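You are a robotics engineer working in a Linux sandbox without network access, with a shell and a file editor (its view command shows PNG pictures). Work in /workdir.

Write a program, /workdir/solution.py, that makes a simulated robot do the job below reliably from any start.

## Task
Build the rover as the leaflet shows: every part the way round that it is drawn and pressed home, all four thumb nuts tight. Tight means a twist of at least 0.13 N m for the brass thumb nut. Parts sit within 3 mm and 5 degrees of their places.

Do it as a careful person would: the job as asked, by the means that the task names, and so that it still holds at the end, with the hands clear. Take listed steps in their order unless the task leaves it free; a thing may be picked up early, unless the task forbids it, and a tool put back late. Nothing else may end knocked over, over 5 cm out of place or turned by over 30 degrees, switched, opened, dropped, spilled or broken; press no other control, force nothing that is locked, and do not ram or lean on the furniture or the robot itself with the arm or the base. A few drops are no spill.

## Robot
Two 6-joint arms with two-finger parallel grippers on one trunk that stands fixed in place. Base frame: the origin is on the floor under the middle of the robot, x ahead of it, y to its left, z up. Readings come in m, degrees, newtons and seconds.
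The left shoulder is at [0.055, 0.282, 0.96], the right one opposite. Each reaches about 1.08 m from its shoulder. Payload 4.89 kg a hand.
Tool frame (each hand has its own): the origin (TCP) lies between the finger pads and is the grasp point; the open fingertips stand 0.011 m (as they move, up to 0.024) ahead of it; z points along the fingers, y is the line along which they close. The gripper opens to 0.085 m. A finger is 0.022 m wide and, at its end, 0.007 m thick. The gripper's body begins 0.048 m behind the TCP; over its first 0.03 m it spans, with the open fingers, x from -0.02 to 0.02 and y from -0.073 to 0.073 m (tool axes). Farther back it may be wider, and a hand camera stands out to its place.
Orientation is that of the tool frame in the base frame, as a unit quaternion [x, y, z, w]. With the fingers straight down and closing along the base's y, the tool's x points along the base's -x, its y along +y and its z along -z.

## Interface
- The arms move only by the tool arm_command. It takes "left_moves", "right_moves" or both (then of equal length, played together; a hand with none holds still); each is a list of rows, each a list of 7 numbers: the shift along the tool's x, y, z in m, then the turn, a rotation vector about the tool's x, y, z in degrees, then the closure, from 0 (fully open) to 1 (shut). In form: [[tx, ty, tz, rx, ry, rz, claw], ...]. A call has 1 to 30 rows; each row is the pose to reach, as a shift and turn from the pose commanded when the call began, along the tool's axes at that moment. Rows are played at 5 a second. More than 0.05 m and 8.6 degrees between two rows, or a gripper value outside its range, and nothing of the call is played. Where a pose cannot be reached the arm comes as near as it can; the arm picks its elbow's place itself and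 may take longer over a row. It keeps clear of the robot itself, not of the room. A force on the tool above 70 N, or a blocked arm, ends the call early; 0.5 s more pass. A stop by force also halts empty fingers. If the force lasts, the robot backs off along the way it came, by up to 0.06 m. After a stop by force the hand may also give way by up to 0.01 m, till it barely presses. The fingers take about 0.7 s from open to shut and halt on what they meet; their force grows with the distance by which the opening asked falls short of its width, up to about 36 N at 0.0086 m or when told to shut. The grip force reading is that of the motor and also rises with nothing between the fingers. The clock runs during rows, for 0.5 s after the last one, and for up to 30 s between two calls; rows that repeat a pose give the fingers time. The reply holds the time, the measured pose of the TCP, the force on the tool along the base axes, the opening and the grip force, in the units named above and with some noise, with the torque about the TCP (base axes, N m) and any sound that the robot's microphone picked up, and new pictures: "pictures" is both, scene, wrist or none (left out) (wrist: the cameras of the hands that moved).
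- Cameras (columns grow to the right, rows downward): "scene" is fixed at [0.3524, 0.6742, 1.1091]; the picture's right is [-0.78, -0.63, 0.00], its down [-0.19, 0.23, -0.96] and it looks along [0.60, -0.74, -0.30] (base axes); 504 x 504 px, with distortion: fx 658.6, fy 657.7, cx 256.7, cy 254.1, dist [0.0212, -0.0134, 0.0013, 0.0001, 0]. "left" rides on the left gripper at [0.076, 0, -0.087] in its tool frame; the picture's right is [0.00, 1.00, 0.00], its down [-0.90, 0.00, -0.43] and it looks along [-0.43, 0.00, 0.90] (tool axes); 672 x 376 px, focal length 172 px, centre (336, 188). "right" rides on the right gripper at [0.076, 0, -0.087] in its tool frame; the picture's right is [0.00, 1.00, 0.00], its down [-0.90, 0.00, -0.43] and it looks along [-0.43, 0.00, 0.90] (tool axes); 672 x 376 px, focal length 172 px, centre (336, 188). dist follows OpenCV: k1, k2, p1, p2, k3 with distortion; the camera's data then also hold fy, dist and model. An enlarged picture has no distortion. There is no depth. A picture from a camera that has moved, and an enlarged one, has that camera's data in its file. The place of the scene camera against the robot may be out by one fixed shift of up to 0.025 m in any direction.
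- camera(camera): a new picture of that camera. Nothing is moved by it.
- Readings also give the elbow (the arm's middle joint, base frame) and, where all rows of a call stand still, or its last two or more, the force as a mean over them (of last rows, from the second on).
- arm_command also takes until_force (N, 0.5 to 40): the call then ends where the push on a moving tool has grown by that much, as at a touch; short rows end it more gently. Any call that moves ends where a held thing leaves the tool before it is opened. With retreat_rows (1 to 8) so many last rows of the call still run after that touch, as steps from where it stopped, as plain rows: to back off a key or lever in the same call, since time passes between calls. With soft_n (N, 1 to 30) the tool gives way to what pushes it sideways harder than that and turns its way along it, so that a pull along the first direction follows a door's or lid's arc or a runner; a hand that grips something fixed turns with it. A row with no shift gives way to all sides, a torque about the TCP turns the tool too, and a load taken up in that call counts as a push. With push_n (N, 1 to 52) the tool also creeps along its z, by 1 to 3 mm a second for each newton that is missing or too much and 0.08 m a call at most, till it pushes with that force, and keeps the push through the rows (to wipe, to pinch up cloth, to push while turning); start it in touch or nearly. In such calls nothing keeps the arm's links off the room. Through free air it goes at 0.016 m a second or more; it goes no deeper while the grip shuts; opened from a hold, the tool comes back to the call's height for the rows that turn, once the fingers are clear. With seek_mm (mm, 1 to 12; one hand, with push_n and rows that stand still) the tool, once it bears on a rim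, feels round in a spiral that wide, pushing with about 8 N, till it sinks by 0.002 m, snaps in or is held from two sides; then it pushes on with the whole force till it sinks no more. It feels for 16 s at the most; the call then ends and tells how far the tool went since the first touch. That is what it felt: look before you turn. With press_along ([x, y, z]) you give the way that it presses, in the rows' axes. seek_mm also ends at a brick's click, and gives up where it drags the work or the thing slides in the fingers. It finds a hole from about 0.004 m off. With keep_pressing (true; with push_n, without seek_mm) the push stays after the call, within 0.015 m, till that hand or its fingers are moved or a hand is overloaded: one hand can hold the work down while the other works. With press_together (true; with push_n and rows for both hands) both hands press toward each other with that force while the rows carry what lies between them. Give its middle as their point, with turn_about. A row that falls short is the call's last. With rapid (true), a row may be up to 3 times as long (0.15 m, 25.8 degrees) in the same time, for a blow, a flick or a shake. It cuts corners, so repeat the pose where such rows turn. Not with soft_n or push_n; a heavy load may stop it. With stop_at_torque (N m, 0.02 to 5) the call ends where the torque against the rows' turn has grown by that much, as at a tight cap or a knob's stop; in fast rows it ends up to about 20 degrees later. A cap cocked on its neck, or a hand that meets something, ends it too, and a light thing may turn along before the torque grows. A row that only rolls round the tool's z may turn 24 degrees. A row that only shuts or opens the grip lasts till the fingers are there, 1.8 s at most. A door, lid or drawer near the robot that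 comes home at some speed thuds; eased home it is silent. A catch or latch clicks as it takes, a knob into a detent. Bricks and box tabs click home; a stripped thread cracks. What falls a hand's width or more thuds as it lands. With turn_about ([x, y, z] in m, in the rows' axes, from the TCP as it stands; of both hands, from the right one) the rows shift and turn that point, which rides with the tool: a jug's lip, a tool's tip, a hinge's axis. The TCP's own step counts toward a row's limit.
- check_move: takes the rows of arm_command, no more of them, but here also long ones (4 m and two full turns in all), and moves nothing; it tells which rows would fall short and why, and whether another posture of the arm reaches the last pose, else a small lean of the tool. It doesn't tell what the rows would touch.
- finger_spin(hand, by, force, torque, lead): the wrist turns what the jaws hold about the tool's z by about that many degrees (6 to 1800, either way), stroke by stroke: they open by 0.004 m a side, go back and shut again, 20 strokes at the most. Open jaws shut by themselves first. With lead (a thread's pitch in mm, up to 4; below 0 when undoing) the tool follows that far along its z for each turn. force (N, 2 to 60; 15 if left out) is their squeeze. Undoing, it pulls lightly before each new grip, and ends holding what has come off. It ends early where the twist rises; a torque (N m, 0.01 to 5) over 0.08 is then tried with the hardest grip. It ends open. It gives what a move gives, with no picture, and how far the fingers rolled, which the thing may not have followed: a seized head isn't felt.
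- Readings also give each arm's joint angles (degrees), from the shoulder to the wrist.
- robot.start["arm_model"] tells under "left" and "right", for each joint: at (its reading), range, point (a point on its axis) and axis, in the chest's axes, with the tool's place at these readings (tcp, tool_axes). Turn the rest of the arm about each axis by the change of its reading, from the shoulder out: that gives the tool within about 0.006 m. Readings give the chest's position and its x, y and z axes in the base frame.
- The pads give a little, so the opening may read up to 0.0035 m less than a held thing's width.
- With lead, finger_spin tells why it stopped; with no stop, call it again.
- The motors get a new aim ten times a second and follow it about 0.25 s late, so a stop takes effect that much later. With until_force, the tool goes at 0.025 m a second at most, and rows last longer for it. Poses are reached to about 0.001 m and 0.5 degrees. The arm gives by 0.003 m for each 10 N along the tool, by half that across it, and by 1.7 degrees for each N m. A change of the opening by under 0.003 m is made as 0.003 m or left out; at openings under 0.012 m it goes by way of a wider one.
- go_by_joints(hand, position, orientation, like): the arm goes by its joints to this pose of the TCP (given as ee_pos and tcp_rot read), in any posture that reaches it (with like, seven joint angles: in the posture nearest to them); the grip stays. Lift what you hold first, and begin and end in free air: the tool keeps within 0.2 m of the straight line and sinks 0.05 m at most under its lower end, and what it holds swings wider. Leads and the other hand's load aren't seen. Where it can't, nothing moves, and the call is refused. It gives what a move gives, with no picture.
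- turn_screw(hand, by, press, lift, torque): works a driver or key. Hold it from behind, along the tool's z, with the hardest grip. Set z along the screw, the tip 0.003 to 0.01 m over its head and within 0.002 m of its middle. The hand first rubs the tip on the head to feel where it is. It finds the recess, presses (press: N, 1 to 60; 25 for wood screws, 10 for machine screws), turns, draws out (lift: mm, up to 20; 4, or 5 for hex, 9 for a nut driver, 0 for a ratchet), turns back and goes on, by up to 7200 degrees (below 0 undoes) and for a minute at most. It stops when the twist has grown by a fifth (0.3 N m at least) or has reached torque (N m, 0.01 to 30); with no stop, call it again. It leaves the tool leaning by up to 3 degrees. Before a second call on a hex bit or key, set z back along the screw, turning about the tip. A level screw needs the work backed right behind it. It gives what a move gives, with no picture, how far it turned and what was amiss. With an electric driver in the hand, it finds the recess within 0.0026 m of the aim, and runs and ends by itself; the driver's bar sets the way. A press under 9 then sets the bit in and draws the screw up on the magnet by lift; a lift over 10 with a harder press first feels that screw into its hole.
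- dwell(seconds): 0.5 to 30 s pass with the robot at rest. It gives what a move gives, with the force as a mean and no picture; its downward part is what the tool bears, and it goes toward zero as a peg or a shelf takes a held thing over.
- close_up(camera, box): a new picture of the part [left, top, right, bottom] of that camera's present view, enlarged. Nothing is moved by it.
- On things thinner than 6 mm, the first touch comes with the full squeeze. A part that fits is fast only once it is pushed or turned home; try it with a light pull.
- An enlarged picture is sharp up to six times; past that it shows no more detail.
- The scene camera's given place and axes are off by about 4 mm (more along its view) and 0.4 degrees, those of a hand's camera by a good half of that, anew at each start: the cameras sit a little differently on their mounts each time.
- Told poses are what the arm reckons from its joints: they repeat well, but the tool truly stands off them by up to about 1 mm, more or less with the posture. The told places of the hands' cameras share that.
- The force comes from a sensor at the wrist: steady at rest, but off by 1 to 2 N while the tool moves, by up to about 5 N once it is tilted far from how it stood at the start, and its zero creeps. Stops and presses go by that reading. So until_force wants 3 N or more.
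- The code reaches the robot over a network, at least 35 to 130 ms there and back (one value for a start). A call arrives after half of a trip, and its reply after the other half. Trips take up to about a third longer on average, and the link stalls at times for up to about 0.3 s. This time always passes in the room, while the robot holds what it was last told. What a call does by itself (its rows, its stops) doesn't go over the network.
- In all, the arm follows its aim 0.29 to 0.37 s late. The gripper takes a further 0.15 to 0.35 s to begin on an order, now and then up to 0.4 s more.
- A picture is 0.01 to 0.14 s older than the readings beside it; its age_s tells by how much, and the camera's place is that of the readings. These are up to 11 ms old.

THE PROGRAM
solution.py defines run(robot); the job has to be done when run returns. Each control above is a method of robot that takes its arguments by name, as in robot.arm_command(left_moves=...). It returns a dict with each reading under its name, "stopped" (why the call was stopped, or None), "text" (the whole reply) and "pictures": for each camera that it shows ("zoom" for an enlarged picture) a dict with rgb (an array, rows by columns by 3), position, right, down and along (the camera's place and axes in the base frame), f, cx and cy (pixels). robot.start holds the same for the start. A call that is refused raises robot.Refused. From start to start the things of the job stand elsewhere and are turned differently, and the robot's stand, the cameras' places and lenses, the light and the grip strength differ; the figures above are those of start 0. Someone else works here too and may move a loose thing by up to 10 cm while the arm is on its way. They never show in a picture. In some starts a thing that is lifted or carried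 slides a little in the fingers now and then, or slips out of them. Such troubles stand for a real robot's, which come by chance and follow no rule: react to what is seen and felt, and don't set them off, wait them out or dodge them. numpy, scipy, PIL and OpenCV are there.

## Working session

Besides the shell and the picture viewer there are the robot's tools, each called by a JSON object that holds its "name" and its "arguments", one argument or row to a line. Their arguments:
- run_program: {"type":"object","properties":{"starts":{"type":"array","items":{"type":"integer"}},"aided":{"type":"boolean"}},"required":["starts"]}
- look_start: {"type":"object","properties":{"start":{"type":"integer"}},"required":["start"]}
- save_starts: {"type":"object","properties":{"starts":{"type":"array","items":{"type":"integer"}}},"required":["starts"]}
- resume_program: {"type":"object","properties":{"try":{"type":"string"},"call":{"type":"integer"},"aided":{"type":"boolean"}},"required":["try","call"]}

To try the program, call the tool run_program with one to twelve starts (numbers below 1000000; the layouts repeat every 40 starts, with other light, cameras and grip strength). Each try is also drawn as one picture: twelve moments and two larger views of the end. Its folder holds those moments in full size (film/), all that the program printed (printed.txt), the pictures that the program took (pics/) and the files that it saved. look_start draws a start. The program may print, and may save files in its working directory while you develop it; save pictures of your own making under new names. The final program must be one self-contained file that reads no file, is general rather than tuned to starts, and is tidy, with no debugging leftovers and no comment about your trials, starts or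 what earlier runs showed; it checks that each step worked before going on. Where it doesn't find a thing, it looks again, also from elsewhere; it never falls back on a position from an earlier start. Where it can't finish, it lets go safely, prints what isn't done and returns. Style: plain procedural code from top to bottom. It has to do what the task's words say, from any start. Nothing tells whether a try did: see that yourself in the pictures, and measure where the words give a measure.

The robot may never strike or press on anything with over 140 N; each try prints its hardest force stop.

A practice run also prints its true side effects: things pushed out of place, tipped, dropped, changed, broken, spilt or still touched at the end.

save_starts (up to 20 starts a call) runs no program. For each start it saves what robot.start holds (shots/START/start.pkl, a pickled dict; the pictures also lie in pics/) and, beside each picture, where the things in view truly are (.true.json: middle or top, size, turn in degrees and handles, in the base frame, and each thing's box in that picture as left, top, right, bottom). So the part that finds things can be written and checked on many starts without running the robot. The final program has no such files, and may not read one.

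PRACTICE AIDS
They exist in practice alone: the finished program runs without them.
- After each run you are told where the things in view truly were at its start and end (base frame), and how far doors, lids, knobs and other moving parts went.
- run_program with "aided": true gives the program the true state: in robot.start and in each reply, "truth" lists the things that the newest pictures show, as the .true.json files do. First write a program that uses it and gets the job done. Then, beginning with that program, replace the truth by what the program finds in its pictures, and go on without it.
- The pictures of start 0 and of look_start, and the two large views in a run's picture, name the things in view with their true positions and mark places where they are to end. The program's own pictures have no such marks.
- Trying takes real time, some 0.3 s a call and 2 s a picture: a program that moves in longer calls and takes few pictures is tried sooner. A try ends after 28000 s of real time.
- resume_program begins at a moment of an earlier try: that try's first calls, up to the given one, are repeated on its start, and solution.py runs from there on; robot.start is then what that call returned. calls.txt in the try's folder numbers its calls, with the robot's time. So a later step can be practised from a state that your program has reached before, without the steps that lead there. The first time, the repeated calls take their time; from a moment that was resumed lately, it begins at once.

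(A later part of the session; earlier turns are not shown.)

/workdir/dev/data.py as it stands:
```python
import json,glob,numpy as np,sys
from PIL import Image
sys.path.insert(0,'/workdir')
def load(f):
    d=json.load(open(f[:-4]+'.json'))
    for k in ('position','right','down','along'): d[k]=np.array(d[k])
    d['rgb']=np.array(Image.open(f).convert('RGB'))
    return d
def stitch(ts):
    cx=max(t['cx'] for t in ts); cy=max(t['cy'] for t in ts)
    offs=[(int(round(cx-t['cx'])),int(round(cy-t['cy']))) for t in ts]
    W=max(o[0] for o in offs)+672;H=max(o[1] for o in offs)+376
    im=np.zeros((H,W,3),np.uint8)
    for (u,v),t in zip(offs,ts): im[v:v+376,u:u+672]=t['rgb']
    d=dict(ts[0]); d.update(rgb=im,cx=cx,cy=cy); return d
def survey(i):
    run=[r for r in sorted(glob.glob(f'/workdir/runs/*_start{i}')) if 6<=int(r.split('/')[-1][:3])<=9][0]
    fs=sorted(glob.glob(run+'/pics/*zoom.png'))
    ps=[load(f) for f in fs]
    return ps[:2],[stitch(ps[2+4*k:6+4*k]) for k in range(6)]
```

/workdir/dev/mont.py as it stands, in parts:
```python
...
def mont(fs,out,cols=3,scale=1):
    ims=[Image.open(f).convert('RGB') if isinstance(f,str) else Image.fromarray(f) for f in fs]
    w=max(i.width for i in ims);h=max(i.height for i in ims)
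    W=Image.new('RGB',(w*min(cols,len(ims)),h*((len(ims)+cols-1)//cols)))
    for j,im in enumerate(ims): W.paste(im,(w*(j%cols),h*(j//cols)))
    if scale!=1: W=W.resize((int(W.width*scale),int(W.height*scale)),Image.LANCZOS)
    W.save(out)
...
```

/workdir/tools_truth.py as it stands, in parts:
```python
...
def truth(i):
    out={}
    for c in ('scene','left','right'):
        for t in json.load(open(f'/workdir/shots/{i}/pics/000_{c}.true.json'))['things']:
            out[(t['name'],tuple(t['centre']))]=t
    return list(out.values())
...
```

{"name": "run_program", "arguments": {
  "starts": [28,29,30,31,32,33,34,35,36,37,38,39],
  "aided": true
}}

```text
start 28: the program ran to its end; ended at 12 s after 30 calls; force stops 0; side effects: none; picture: runs/009_start28/film.png
truly, at the start (base frame, m): rover chassis middle [0.751, 0.03, 0.767], turned -95.0 degrees; orange nine volt battery middle [0.704, 0.306, 0.753], turned -96.0 degrees; white spacer middle [0.772, 0.326, 0.759], turned -96.0 degrees; white spacer middle [0.721, 0.34, 0.759], turned -60.0 degrees; white spacer middle [0.8, 0.141, 0.759], turned 178.0 degrees; white spacer middle [0.657, 0.308, 0.759], turned -122.0 degrees; teal deck middle [0.855, 0.273, 0.764], turned 158.0 degrees; red-ended gear motor middle [0.69, 0.173, 0.756], turned -96.0 degrees; rover wheel middle [0.696, 0.229, 0.773], turned -98.0 degrees; blue-ended gear motor middle [0.677, -0.09, 0.751], turned 102.0 degrees; rover wheel middle [0.707, -0.258, 0.773], turned -89.0 degrees; red bumper middle [0.79, -0.235, 0.756], turned -90.0 degrees; brass thumb nut middle [0.885, -0.148, 0.745], turned -130.0 degrees; brass thumb nut middle [0.826, -0.205, 0.75], turned 103.0 degrees; brass thumb nut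 middle [0.921, -0.401, 0.745], turned -7.0 degrees; brass thumb nut middle [0.79, -0.324, 0.75], turned 165.0 degrees
truly, at the end (base frame, m): rover chassis middle [0.751, 0.03, 0.767], turned -95.0 degrees; orange nine volt battery middle [0.704, 0.306, 0.753], turned -96.0 degrees; white spacer middle [0.772, 0.326, 0.759], turned -96.0 degrees; white spacer middle [0.721, 0.34, 0.759], turned -60.0 degrees; white spacer middle [0.8, 0.141, 0.759], turned 178.0 degrees; white spacer middle [0.657, 0.308, 0.759], turned -122.0 degrees; teal deck middle [0.855, 0.273, 0.764], turned 158.0 degrees; red-ended gear motor middle [0.69, 0.173, 0.756], turned -96.0 degrees; rover wheel middle [0.696, 0.229, 0.773], turned -98.0 degrees; blue-ended gear motor middle [0.677, -0.09, 0.751], turned 102.0 degrees; rover wheel middle [0.707, -0.258, 0.773], turned -89.0 degrees; red bumper middle [0.79, -0.235, 0.756], turned -90.0 degrees; brass thumb nut middle [0.885, -0.148, 0.745], turned -130.0 degrees; brass thumb nut middle [0.826, -0.205, 0.75], turned 103.0 degrees; brass thumb nut middle [0.921, -0.401, 0.745], turned -7.0 degrees; brass thumb nut middle [0.79, -0.324, 0.75], turned 165.0 degrees

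start 29: the program ran to its end; ended at 12 s after 30 calls; force stops 0; side effects: none; picture: runs/009_start29/film.png
truly, at the start (base frame, m): rover chassis middle [0.761, 0.072, 0.767], turned -79.0 degrees; orange nine volt battery middle [0.646, 0.379, 0.753], turned -88.0 degrees; white spacer middle [0.644, 0.424, 0.759], turned -157.0 degrees; white spacer middle [0.728, 0.38, 0.759], turned -160.0 degrees; white spacer middle [0.597, 0.329, 0.759], turned -148.0 degrees; white spacer middle [0.601, 0.293, 0.759], turned 171.0 degrees; teal deck middle [0.806, 0.222, 0.757], turned -104.0 degrees; red-ended gear motor middle [0.703, 0.421, 0.756], turned -88.0 degrees; rover wheel middle [0.649, 0.302, 0.773], turned -89.0 degrees; blue-ended gear motor middle [0.609, 0.004, 0.751], turned 117.0 degrees; rover wheel middle [0.646, -0.169, 0.773], turned -86.0 degrees; red bumper middle [0.742, -0.051, 0.747], turned 164.0 degrees; brass thumb nut middle [0.623, -0.092, 0.751], turned 0.0 degrees; brass thumb nut middle [0.705, -0.168, 0.75], turned 85.0 degrees; brass thumb nut middle [0.885, -0.142, 0.745], turned -31.0 degrees; brass thumb nut middle [0.596, -0.258, 0.751], turned 155.0 degrees
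truly, at the end (base frame, m): rover chassis middle [0.761, 0.072, 0.767], turned -79.0 degrees; orange nine volt battery middle [0.646, 0.379, 0.753], turned -88.0 degrees; white spacer middle [0.644, 0.424, 0.759], turned -157.0 degrees; white spacer middle [0.728, 0.38, 0.759], turned -160.0 degrees; white spacer middle [0.597, 0.329, 0.759], turned -148.0 degrees; white spacer middle [0.601, 0.293, 0.759], turned 171.0 degrees; teal deck middle [0.806, 0.222, 0.757], turned -104.0 degrees; red-ended gear motor middle [0.703, 0.421, 0.756], turned -88.0 degrees; rover wheel middle [0.649, 0.302, 0.773], turned -89.0 degrees; blue-ended gear motor middle [0.609, 0.004, 0.751], turned 117.0 degrees; rover wheel middle [0.646, -0.169, 0.773], turned -86.0 degrees; red bumper middle [0.742, -0.051, 0.747], turned 164.0 degrees; brass thumb nut middle [0.623, -0.092, 0.751], turned 0.0 degrees; brass thumb nut middle [0.705, -0.168, 0.75], turned 85.0 degrees; brass thumb nut middle [0.885, -0.142, 0.745], turned -31.0 degrees; brass thumb nut middle [0.596, -0.258, 0.751], turned 155.0 degrees

start 30: the program ran to its end; ended at 12 s after 30 calls; force stops 0; side effects: none; picture: runs/009_start30/film.png
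truly, at the start (base frame, m): rover chassis middle [0.896, 0.042, 0.767], turned -71.0 degrees; orange nine volt battery middle [0.807, 0.438, 0.753], turned 154.0 degrees; white spacer middle [0.853, 0.422, 0.759], turned -67.0 degrees; white spacer middle [0.853, 0.256, 0.759], turned -162.0 degrees; white spacer middle [0.743, 0.336, 0.759], turned 14.0 degrees; white spacer middle [0.872, 0.351, 0.759], turned 133.0 degrees; teal deck middle [0.955, 0.261, 0.759], turned -19.0 degrees; red-ended gear motor middle [0.959, 0.428, 0.756], turned 112.0 degrees; rover wheel middle [0.791, 0.338, 0.773], turned -91.0 degrees; blue-ended gear motor middle [0.812, -0.107, 0.756], turned -89.0 degrees; rover wheel middle [0.812, -0.163, 0.773], turned -84.0 degrees; red bumper middle [0.871, -0.166, 0.752], turned -94.0 degrees; brass thumb nut middle [1.024, -0.047, 0.745], turned 7.0 degrees; brass thumb nut middle [0.761, 0.059, 0.745], turned 163.0 degrees; brass thumb nut middle [0.771, -0.28, 0.75], turned 61.0 degrees; brass thumb nut middle [0.906, -0.22, 0.75], turned -11.0 degrees
truly, at the end (base frame, m): rover chassis middle [0.896, 0.042, 0.767], turned -71.0 degrees; orange nine volt battery middle [0.807, 0.438, 0.753], turned 154.0 degrees; white spacer middle [0.853, 0.422, 0.759], turned -67.0 degrees; white spacer middle [0.853, 0.256, 0.759], turned -162.0 degrees; white spacer middle [0.743, 0.336, 0.759], turned 14.0 degrees; white spacer middle [0.872, 0.351, 0.759], turned 133.0 degrees; teal deck middle [0.955, 0.261, 0.759], turned -19.0 degrees; red-ended gear motor middle [0.959, 0.428, 0.756], turned 112.0 degrees; rover wheel middle [0.791, 0.338, 0.773], turned -91.0 degrees; blue-ended gear motor middle [0.812, -0.107, 0.756], turned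 -89.0 degrees; rover wheel middle [0.812, -0.163, 0.773], turned -84.0 degrees; red bumper middle [0.871, -0.166, 0.752], turned -94.0 degrees; brass thumb nut middle [1.024, -0.047, 0.745], turned 7.0 degrees; brass thumb nut middle [0.761, 0.059, 0.745], turned 163.0 degrees; brass thumb nut middle [0.771, -0.28, 0.75], turned 61.0 degrees; brass thumb nut middle [0.906, -0.22, 0.75], turned -11.0 degrees

start 31: the program ran to its end; ended at 10 s after 30 calls; force stops 0; side effects: none; picture: runs/009_start31/film.png
truly, at the start (base frame, m): rover chassis middle [0.791, 0.087, 0.767], turned 98.0 degrees; orange nine volt battery middle [0.698, 0.351, 0.753], turned -92.0 degrees; white spacer middle [0.772, 0.275, 0.759], turned 84.0 degrees; white spacer middle [0.784, 0.193, 0.759], turned -158.0 degrees; white spacer middle [0.696, 0.393, 0.759], turned -106.0 degrees; white spacer middle [0.667, 0.393, 0.759], turned 79.0 degrees; teal deck middle [0.884, 0.292, 0.764], turned -174.0 degrees; red-ended gear motor middle [0.694, 0.218, 0.756], turned -92.0 degrees; rover wheel middle [0.696, 0.274, 0.773], turned -93.0 degrees; blue-ended gear motor middle [0.688, -0.029, 0.751], turned -154.0 degrees; rover wheel middle [0.716, -0.209, 0.773], turned -91.0 degrees; red bumper middle [0.917, -0.186, 0.753], turned 84.0 degrees; brass thumb nut middle [0.87, -0.164, 0.75], turned 44.0 degrees; brass thumb nut middle [0.721, -0.144, 0.75], turned 0.0 degrees; brass thumb nut middle [0.821, -0.35, 0.748], turned 101.0 degrees; brass thumb nut middle [0.867, -0.292, 0.75], turned 169.0 degrees
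truly, at the end (base frame, m): rover chassis middle [0.791, 0.087, 0.767], turned 98.0 degrees; orange nine volt battery middle [0.698, 0.351, 0.753], turned -92.0 degrees; white spacer middle [0.772, 0.275, 0.759], turned 84.0 degrees; white spacer middle [0.784, 0.193, 0.759], turned -158.0 degrees; white spacer middle [0.696, 0.393, 0.759], turned -106.0 degrees; white spacer middle [0.667, 0.393, 0.759], turned 79.0 degrees; teal deck middle [0.884, 0.292, 0.764], turned -174.0 degrees; red-ended gear motor middle [0.694, 0.218, 0.756], turned -92.0 degrees; rover wheel middle [0.696, 0.274, 0.773], turned -93.0 degrees; blue-ended gear motor middle [0.688, -0.029, 0.751], turned -154.0 degrees; rover wheel middle [0.716, -0.209, 0.773], turned -91.0 degrees; red bumper middle [0.917, -0.186, 0.753], turned 84.0 degrees; brass thumb nut middle [0.87, -0.164, 0.75], turned 44.0 degrees; brass thumb nut middle [0.721, -0.144, 0.75], turned 0.0 degrees; brass thumb nut middle [0.821, -0.35, 0.748], turned 101.0 degrees; brass thumb nut middle [0.867, -0.292, 0.75], turned 169.0 degrees

start 32: the program ran to its end; ended at 13 s after 30 calls; force stops 0; side effects: none; picture: runs/009_start32/film.png
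truly, at the start (base frame, m): rover chassis middle [0.868, 0.041, 0.767], turned -24.0 degrees; orange nine volt battery middle [0.735, 0.323, 0.753], turned 76.0 degrees; white spacer middle [0.944, 0.19, 0.759], turned 70.0 degrees; white spacer middle [1.005, 0.266, 0.746], turned 90.0 degrees; white spacer middle [0.697, 0.409, 0.754], turned 82.0 degrees; white spacer middle [0.811, 0.338, 0.759], turned 153.0 degrees; teal deck middle [0.907, 0.298, 0.764], turned 0.0 degrees; red-ended gear motor middle [0.757, 0.212, 0.756], turned -90.0 degrees; rover wheel middle [0.757, 0.268, 0.773], turned -92.0 degrees; blue-ended gear motor middle [0.728, 0.003, 0.751], turned -100.0 degrees; rover wheel middle [0.757, -0.208, 0.773], turned -88.0 degrees; red bumper middle [0.867, -0.148, 0.752], turned 163.0 degrees; brass thumb nut middle [0.722, -0.162, 0.75], turned 70.0 degrees; brass thumb nut middle [0.704, -0.073, 0.745], turned 138.0 degrees; brass thumb nut middle [0.862, -0.281, 0.75], turned -40.0 degrees; brass thumb nut middle [0.955, -0.314, 0.75], turned 51.0 degrees
truly, at the end (base frame, m): rover chassis middle [0.868, 0.041, 0.767], turned -24.0 degrees; orange nine volt battery middle [0.735, 0.323, 0.753], turned 76.0 degrees; white spacer middle [0.944, 0.19, 0.759], turned 70.0 degrees; white spacer middle [1.005, 0.266, 0.746], turned 90.0 degrees; white spacer middle [0.697, 0.409, 0.754], turned 82.0 degrees; white spacer middle [0.811, 0.338, 0.759], turned 153.0 degrees; teal deck middle [0.907, 0.298, 0.764], turned 0.0 degrees; red-ended gear motor middle [0.757, 0.212, 0.756], turned -90.0 degrees; rover wheel middle [0.757, 0.268, 0.773], turned -92.0 degrees; blue-ended gear motor middle [0.728, 0.003, 0.751], turned -100.0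 degrees; rover wheel middle [0.757, -0.208, 0.773], turned -88.0 degrees; red bumper middle [0.867, -0.148, 0.752], turned 163.0 degrees; brass thumb nut middle [0.722, -0.162, 0.75], turned 70.0 degrees; brass thumb nut middle [0.704, -0.073, 0.745], turned 138.0 degrees; brass thumb nut middle [0.862, -0.281, 0.75], turned -40.0 degrees; red driver board middle [0.742, -0.304, 0.756], turned -168.0 degrees

start 33: the program ran to its end; ended at 11 s after 30 calls; force stops 0; side effects: none; picture: runs/009_start33/film.png
truly, at the start (base frame, m): rover chassis middle [0.861, -0.004, 0.767], turned 88.0 degrees; orange nine volt battery middle [0.807, 0.295, 0.753], turned -90.0 degrees; white spacer middle [0.888, 0.288, 0.759], turned -123.0 degrees; white spacer middle [0.858, 0.233, 0.759], turned -35.0 degrees; white spacer middle [0.799, 0.256, 0.759], turned 76.0 degrees; teal deck middle [1.033, 0.289, 0.759], turned -112.0 degrees; red-ended gear motor middle [0.807, 0.162, 0.756], turned -90.0 degrees; rover wheel middle [0.807, 0.218, 0.773], turned -92.0 degrees; blue-ended gear motor middle [0.807, -0.202, 0.756], turned -90.0 degrees; rover wheel middle [0.807, -0.258, 0.773], turned -87.0 degrees; red bumper middle [0.9, -0.138, 0.747], turned -10.0 degrees; brass thumb nut middle [0.756, -0.109, 0.745], turned 113.0 degrees; brass thumb nut middle [0.872, -0.247, 0.75], turned 84.0 degrees; brass thumb nut middle [0.995, -0.35, 0.75], turned -111.0 degrees; brass thumb nut middle [0.767, -0.337, 0.75], turned -128.0 degrees; red driver board middle [0.834, -0.315, 0.756], turned 82.0 degrees
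truly, at the end (base frame, m): rover chassis middle [0.861, -0.004, 0.767], turned 88.0 degrees; orange nine volt battery middle [0.807, 0.295, 0.753], turned -90.0 degrees; white spacer middle [0.888, 0.288, 0.759], turned -123.0 degrees; white spacer middle [0.858, 0.233, 0.759], turned -35.0 degrees; white spacer middle [0.98, 0.121, 0.754], turned 19.0 degrees; white spacer middle [0.799, 0.256, 0.759], turned 76.0 degrees; teal deck middle [1.033, 0.289, 0.759], turned -112.0 degrees; red-ended gear motor middle [0.807, 0.162, 0.756], turned -90.0 degrees; rover wheel middle [0.807, 0.218, 0.773], turned -92.0 degrees; blue-ended gear motor middle [0.807, -0.202, 0.756], turned -90.0 degrees; rover wheel middle [0.807, -0.258, 0.773], turned -87.0 degrees; red bumper middle [0.9, -0.138, 0.747], turned -10.0 degrees; brass thumb nut middle [0.756, -0.109, 0.745], turned 113.0 degrees; brass thumb nut middle [0.872, -0.247, 0.75], turned 84.0 degrees; brass thumb nut middle [0.995, -0.35, 0.75], turned -111.0 degrees; brass thumb nut middle [0.767, -0.337, 0.75], turned -128.0 degrees

start 34: the program ran to its end; ended at 12 s after 30 calls; force stops 0; side effects: none; picture: runs/009_start34/film.png
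truly, at the start (base frame, m): rover chassis middle [0.649, 0.04, 0.767], turned -95.0 degrees; orange nine volt battery middle [0.543, 0.36, 0.753], turned -89.0 degrees; white spacer middle [0.758, 0.173, 0.754], turned -2.0 degrees; white spacer middle [0.541, 0.401, 0.759], turned 148.0 degrees; white spacer middle [0.604, 0.367, 0.759], turned -52.0 degrees; white spacer middle [0.49, 0.372, 0.759], turned 84.0 degrees; teal deck middle [0.712, 0.314, 0.764], turned 12.0 degrees; red-ended gear motor middle [0.529, 0.242, 0.756], turned -89.0 degrees; rover wheel middle [0.543, 0.283, 0.773], turned -91.0 degrees; blue-ended gear motor middle [0.592, -0.159, 0.756], turned -98.0 degrees; rover wheel middle [0.557, -0.208, 0.773], turned -92.0 degrees; red bumper middle [0.633, -0.09, 0.747], turned 15.0 degrees; brass thumb nut middle [0.716, -0.131, 0.751], turned -70.0 degrees; brass thumb nut middle [0.667, -0.216, 0.75], turned -62.0 degrees; brass thumb nut middle [0.718, -0.248, 0.75], turned 65.0 degrees; brass thumb nut middle [0.75, -0.304, 0.75], turned 171.0 degrees
truly, at the end (base frame, m): rover chassis middle [0.649, 0.04, 0.767], turned -95.0 degrees; orange nine volt battery middle [0.543, 0.36, 0.753], turned -89.0 degrees; white spacer middle [0.758, 0.173, 0.754], turned -2.0 degrees; white spacer middle [0.541, 0.401, 0.759], turned 148.0 degrees; white spacer middle [0.604, 0.367, 0.759], turned -52.0 degrees; white spacer middle [0.49, 0.372, 0.759], turned 84.0 degrees; teal deck middle [0.712, 0.314, 0.764], turned 12.0 degrees; red-ended gear motor middle [0.529, 0.242, 0.756], turned -89.0 degrees; rover wheel middle [0.543, 0.283, 0.773], turned -91.0 degrees; blue-ended gear motor middle [0.592, -0.159, 0.756], turned -98.0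 degrees; rover wheel middle [0.557, -0.208, 0.773], turned -92.0 degrees; red bumper middle [0.633, -0.09, 0.747], turned 15.0 degrees; brass thumb nut middle [0.716, -0.131, 0.751], turned -70.0 degrees; brass thumb nut middle [0.667, -0.216, 0.75], turned -62.0 degrees; brass thumb nut middle [0.718, -0.248, 0.75], turned 65.0 degrees; brass thumb nut middle [0.75, -0.304, 0.75], turned 171.0 degrees

start 35: the program ran to its end; ended at 12 s after 30 calls; force stops 0; side effects: none; picture: runs/009_start35/film.png
truly, at the start (base frame, m): rover chassis middle [0.891, 0.041, 0.767], turned -129.0 degrees; orange nine volt battery middle [0.785, 0.343, 0.753], turned -122.0 degrees; white spacer middle [0.835, 0.168, 0.754], turned -127.0 degrees; white spacer middle [0.877, 0.309, 0.759], turned 100.0 degrees; white spacer middle [0.743, 0.395, 0.759], turned -127.0 degrees; white spacer middle [0.886, 0.239, 0.759], turned -2.0 degrees; teal deck middle [0.966, 0.252, 0.764], turned -174.0 degrees; red-ended gear motor middle [0.794, 0.223, 0.756], turned -90.0 degrees; rover wheel middle [0.793, 0.279, 0.773], turned -91.0 degrees; blue-ended gear motor middle [0.791, -0.157, 0.756], turned -91.0 degrees; rover wheel middle [0.79, -0.213, 0.773], turned -90.0 degrees; red bumper middle [0.871, -0.147, 0.752], turned 174.0 degrees; brass thumb nut middle [0.749, -0.044, 0.745], turned 130.0 degrees; brass thumb nut middle [0.965, -0.109, 0.745], turned -122.0 degrees; brass thumb nut middle [0.991, -0.242, 0.75], turned -70.0 degrees; brass thumb nut middle [0.931, -0.304, 0.75], turned -156.0 degrees
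truly, at the end (base frame, m): rover chassis middle [0.891, 0.041, 0.767], turned -129.0 degrees; orange nine volt battery middle [0.785, 0.343, 0.753], turned -122.0 degrees; white spacer middle [0.835, 0.168, 0.754], turned -127.0 degrees; white spacer middle [0.877, 0.309, 0.759], turned 100.0 degrees; white spacer middle [0.743, 0.395, 0.759], turned -127.0 degrees; white spacer middle [0.886, 0.239, 0.759], turned -2.0 degrees; teal deck middle [0.966, 0.252, 0.764], turned -174.0 degrees; red-ended gear motor middle [0.794, 0.223, 0.756], turned -90.0 degrees; rover wheel middle [0.793, 0.279, 0.773], turned -91.0 degrees; blue-ended gear motor middle [0.791, -0.157, 0.756], turned -91.0 degrees; rover wheel middle [0.79, -0.213, 0.773], turned -90.0 degrees; red bumper middle [0.871, -0.147, 0.752], turned 174.0 degrees; brass thumb nut middle [0.749, -0.044, 0.745], turned 130.0 degrees; brass thumb nut middle [0.965, -0.109, 0.745], turned -122.0 degrees; brass thumb nut middle [0.991, -0.242, 0.75], turned -70.0 degrees; brass thumb nut middle [0.931, -0.304, 0.75], turned -156.0 degrees

start 36: the program ran to its end; ended at 12 s after 30 calls; force stops 0; side effects: none; picture: runs/009_start36/film.png
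truly, at the start (base frame, m): rover chassis middle [0.93, -0.083, 0.767], turned -90.0 degrees; orange nine volt battery middle [0.829, 0.235, 0.753], turned -63.0 degrees; white spacer middle [1.027, 0.289, 0.754], turned 77.0 degrees; white spacer middle [0.798, 0.289, 0.759], turned 2.0 degrees; white spacer middle [0.762, 0.166, 0.759], turned 94.0 degrees; white spacer middle [0.878, 0.219, 0.759], turned 172.0 degrees; teal deck middle [0.957, 0.215, 0.764], turned 5.0 degrees; red-ended gear motor middle [0.816, 0.115, 0.756], turned -85.0 degrees; rover wheel middle [0.81, 0.171, 0.773], turned -86.0 degrees; blue-ended gear motor middle [0.739, -0.167, 0.751], turned -19.0 degrees; rover wheel middle [0.807, -0.308, 0.773], turned -89.0 degrees; red bumper middle [0.89, -0.285, 0.756], turned -90.0 degrees; brass thumb nut middle [0.784, -0.107, 0.745], turned -174.0 degrees; brass thumb nut middle [0.967, -0.295, 0.75], turned -79.0 degrees; brass thumb nut middle [0.874, -0.365, 0.75], turned 25.0 degrees; brass thumb nut middle [0.862, -0.448, 0.748], turned -88.0 degrees
truly, at the end (base frame, m): rover chassis middle [0.93, -0.083, 0.767], turned -90.0 degrees; orange nine volt battery middle [0.829, 0.235, 0.753], turned -63.0 degrees; white spacer middle [1.027, 0.289, 0.754], turned 77.0 degrees; white spacer middle [0.798, 0.289, 0.759], turned 2.0 degrees; white spacer middle [0.762, 0.166, 0.759], turned 94.0 degrees; white spacer middle [0.878, 0.219, 0.759], turned 172.0 degrees; teal deck middle [0.957, 0.215, 0.764], turned 5.0 degrees; red-ended gear motor middle [0.816, 0.115, 0.756], turned -85.0 degrees; rover wheel middle [0.81, 0.171, 0.773], turned -86.0 degrees; blue-ended gear motor middle [0.739, -0.167, 0.751], turned -19.0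 degrees; rover wheel middle [0.807, -0.308, 0.773], turned -89.0 degrees; red bumper middle [0.89, -0.285, 0.756], turned -90.0 degrees; brass thumb nut middle [0.784, -0.107, 0.745], turned -174.0 degrees; brass thumb nut middle [0.967, -0.295, 0.75], turned -79.0 degrees; brass thumb nut middle [0.874, -0.365, 0.75], turned 25.0 degrees; brass thumb nut middle [0.862, -0.448, 0.748], turned -88.0 degrees

start 37: the program ran to its end; ended at 12 s after 30 calls; force stops 0; side effects: none; picture: runs/009_start37/film.png
truly, at the start (base frame, m): rover chassis middle [0.822, 0.081, 0.767], turned 118.0 degrees; orange nine volt battery middle [0.715, 0.383, 0.753], turned -133.0 degrees; white spacer middle [0.703, 0.43, 0.759], turned 64.0 degrees; white spacer middle [0.634, 0.412, 0.754], turned 123.0 degrees; white spacer middle [0.635, 0.271, 0.754], turned 64.0 degrees; white spacer middle [0.754, 0.437, 0.759], turned -69.0 degrees; teal deck middle [0.87, 0.339, 0.764], turned -5.0 degrees; red-ended gear motor middle [0.713, 0.265, 0.756], turned -95.0 degrees; rover wheel middle [0.718, 0.321, 0.773], turned -97.0 degrees; blue-ended gear motor middle [0.754, -0.105, 0.756], turned -84.0 degrees; rover wheel middle [0.707, -0.158, 0.773], turned -89.0 degrees; red bumper middle [0.669, -0.045, 0.747], turned -178.0 degrees; brass thumb nut middle [0.644, 0.012, 0.745], turned -11.0 degrees; brass thumb nut middle [0.912, -0.155, 0.751], turned -132.0 degrees; brass thumb nut middle [0.671, -0.255, 0.75], turned 139.0 degrees; brass thumb nut middle [0.744, -0.212, 0.75], turned 121.0 degrees
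truly, at the end (base frame, m): rover chassis middle [0.822, 0.081, 0.767], turned 118.0 degrees; orange nine volt battery middle [0.715, 0.383, 0.753], turned -133.0 degrees; white spacer middle [0.703, 0.43, 0.759], turned 64.0 degrees; white spacer middle [0.634, 0.412, 0.754], turned 123.0 degrees; white spacer middle [0.635, 0.271, 0.754], turned 64.0 degrees; white spacer middle [0.754, 0.437, 0.759], turned -69.0 degrees; teal deck middle [0.87, 0.339, 0.764], turned -5.0 degrees; red-ended gear motor middle [0.713, 0.265, 0.756], turned -95.0 degrees; rover wheel middle [0.718, 0.321, 0.773], turned -97.0 degrees; blue-ended gear motor middle [0.754, -0.105, 0.756], turned -84.0 degrees; rover wheel middle [0.707, -0.158, 0.773], turned -89.0 degrees; red bumper middle [0.669, -0.045, 0.747], turned -178.0 degrees; brass thumb nut middle [0.644, 0.012, 0.745], turned -11.0 degrees; brass thumb nut middle [0.912, -0.155, 0.751], turned -132.0 degrees; brass thumb nut middle [0.671, -0.255, 0.75], turned 139.0 degrees; brass thumb nut middle [0.744, -0.212, 0.75], turned 121.0 degrees

start 38: the program ran to its end; ended at 11 s after 30 calls; force stops 0; side effects: none; picture: runs/009_start38/film.png
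truly, at the start (base frame, m): rover chassis middle [0.761, 0.036, 0.767], turned 143.0 degrees; orange nine volt battery middle [0.733, 0.358, 0.753], turned 55.0 degrees; white spacer middle [0.634, 0.366, 0.754], turned -69.0 degrees; white spacer middle [0.843, 0.411, 0.754], turned 45.0 degrees; white spacer middle [0.78, 0.258, 0.759], turned -92.0 degrees; white spacer middle [0.75, 0.308, 0.759], turned -82.0 degrees; teal deck middle [0.882, 0.266, 0.764], turned 3.0 degrees; red-ended gear motor middle [0.711, 0.201, 0.756], turned -92.0 degrees; rover wheel middle [0.713, 0.257, 0.773], turned -93.0 degrees; blue-ended gear motor middle [0.648, -0.096, 0.751], turned 99.0 degrees; rover wheel middle [0.707, -0.208, 0.773], turned -90.0 degrees; red bumper middle [0.79, -0.185, 0.756], turned -90.0 degrees; brass thumb nut middle [0.862, -0.077, 0.745], turned -56.0 degrees; brass thumb nut middle [0.873, -0.215, 0.75], turned -66.0 degrees; brass thumb nut middle [0.847, -0.286, 0.75], turned 131.0 degrees; brass thumb nut middle [0.768, -0.353, 0.745], turned 97.0 degrees
truly, at the end (base frame, m): rover chassis middle [0.761, 0.036, 0.767], turned 143.0 degrees; orange nine volt battery middle [0.733, 0.358, 0.753], turned 55.0 degrees; white spacer middle [0.634, 0.366, 0.754], turned -69.0 degrees; white spacer middle [0.843, 0.411, 0.754], turned 45.0 degrees; white spacer middle [0.78, 0.258, 0.759], turned -92.0 degrees; white spacer middle [0.75, 0.308, 0.759], turned -82.0 degrees; teal deck middle [0.882, 0.266, 0.764], turned 3.0 degrees; red-ended gear motor middle [0.711, 0.201, 0.756], turned -92.0 degrees; rover wheel middle [0.713, 0.257, 0.773], turned -93.0 degrees; blue-ended gear motor middle [0.648, -0.096, 0.751], turned 99.0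 degrees; rover wheel middle [0.707, -0.208, 0.773], turned -90.0 degrees; red bumper middle [0.79, -0.185, 0.756], turned -90.0 degrees; brass thumb nut middle [0.862, -0.077, 0.745], turned -56.0 degrees; brass thumb nut middle [0.873, -0.215, 0.75], turned -66.0 degrees; brass thumb nut middle [0.847, -0.286, 0.75], turned 131.0 degrees; brass thumb nut middle [0.768, -0.353, 0.745], turned 97.0 degrees

start 39: the program ran to its end; ended at 11 s after 30 calls; force stops 0; side effects: none; picture: runs/009_start39/film.png
truly, at the start (base frame, m): rover chassis middle [0.831, 0.089, 0.767], turned 111.0 degrees; orange nine volt battery middle [0.773, 0.411, 0.753], turned 166.0 degrees; white spacer middle [0.756, 0.363, 0.759], turned 79.0 degrees; white spacer middle [0.817, 0.246, 0.759], turned -158.0 degrees; white spacer middle [0.864, 0.46, 0.754], turned -77.0 degrees; white spacer middle [0.985, 0.315, 0.754], turned -10.0 degrees; teal deck middle [0.907, 0.348, 0.764], turned 0.0 degrees; red-ended gear motor middle [0.757, 0.262, 0.756], turned -90.0 degrees; rover wheel middle [0.757, 0.318, 0.773], turned -92.0 degrees; blue-ended gear motor middle [0.753, -0.031, 0.751], turned -113.0 degrees; rover wheel middle [0.757, -0.158, 0.773], turned -87.0 degrees; red bumper middle [0.779, -0.11, 0.752], turned -13.0 degrees; brass thumb nut middle [0.946, -0.048, 0.745], turned -28.0 degrees; brass thumb nut middle [0.687, 0.009, 0.745], turned 120.0 degrees; brass thumb nut middle [0.84, -0.203, 0.75], turned 92.0 degrees; brass thumb nut middle [0.853, -0.26, 0.75], turned 24.0 degrees
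truly, at the end (base frame, m): rover chassis middle [0.831, 0.089, 0.767], turned 111.0 degrees; orange nine volt battery middle [0.773, 0.411, 0.753], turned 166.0 degrees; white spacer middle [0.756, 0.363, 0.759], turned 79.0 degrees; white spacer middle [0.817, 0.246, 0.759], turned -158.0 degrees; white spacer middle [0.864, 0.46, 0.754], turned -77.0 degrees; white spacer middle [0.985, 0.315, 0.754], turned -10.0 degrees; teal deck middle [0.907, 0.348, 0.764], turned 0.0 degrees; red-ended gear motor middle [0.757, 0.262, 0.756], turned -90.0 degrees; rover wheel middle [0.757, 0.318, 0.773], turned -92.0 degrees; blue-ended gear motor middle [0.753, -0.031, 0.751], turned -113.0 degrees; rover wheel middle [0.757, -0.158, 0.773], turned -87.0 degrees; red bumper middle [0.779, -0.11, 0.752], turned -13.0 degrees; brass thumb nut middle [0.946, -0.048, 0.745], turned -28.0 degrees; brass thumb nut middle [0.687, 0.009, 0.745], turned 120.0 degrees; brass thumb nut middle [0.84, -0.203, 0.75], turned 92.0 degrees; brass thumb nut middle [0.853, -0.26, 0.75], turned 24.0 degrees
```

```bash
cd /workdir; ls runs | tr '\n' ' '; du -sh runs; df -h . | tail -1
```

```text
003_start3 004_start3 005_start0 005_start1 006_start0 006_start1 006_start2 006_start3 007_start10 007_start11 007_start12 007_start13 007_start14 007_start15 007_start4 007_start5 007_start6 007_start7 007_start8 007_start9 008_start16 008_start17 008_start18 008_start19 008_start20 008_start21 008_start22 008_start23 008_start24 008_start25 008_start26 008_start27 009_start28 009_start29 009_start30 009_start31 009_start32 009_start33 009_start34 009_start35 009_start36 009_start37 009_start38 009_start39 531M	runs
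/dev/vda        252G  2.1G   80G   3% /
```

```bash
cd /workdir
cat >> dev/data.py <<'E'
import cv2
def proj(pic,P):
    d=np.asarray(P,float)-pic['position']; z=d@pic['along']
    return np.stack([pic['cx']+pic['f']*(d@pic['right'])/z,pic['cy']+pic['f']*(d@pic['down'])/z],-1)
def ortho(pic,x0,x1,y0,y1,z,res):
    X,Y=np.meshgrid(np.arange(x1,x0,-res),np.arange(y1,y0,-res),indexing='ij')
    uv=proj(pic,np.stack([X,Y,0*X+z],-1)).astype(np.float32)-0.5
    return cv2.remap(pic['rgb'],uv[...,0],uv[...,1],cv2.INTER_LINEAR)
E
python3 -c "
import sys; sys.path.insert(0,'dev'); sys.path.insert(0,'.')
from data import *; from mont import mont; from tools_truth import truth
ims=[]
for i in range(40):
    w=sorted([t['centre'] for t in truth(i) if t['name']=='rover wheel'],key=lambda c:c[1])[0]
    h,s=survey(i)
    x,y=w[0],w[1]
    a=ortho(s[0],x-0.13,x+0.29,y-0.22,y-0.04,0.75,0.00115)
    b=ortho(s[2],x-0.13,x+0.29,y-0.04,y+0.11,0.75,0.00115)
    c=ortho(s[4],x-0.13,x+0.29,y+0.11,y+0.24,0.75,0.00115)
    im=np.ascontiguousarray(np.hstack([c,b,a])); cv2.putText(im,str(i),(5,20),0,0.7,(255,255,0),2)
    ims.append(im)
mont(ims[:20],'tmp/a.png',5);mont(ims[20:],'tmp/b.png',5)"
```

```text
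(no output)
```

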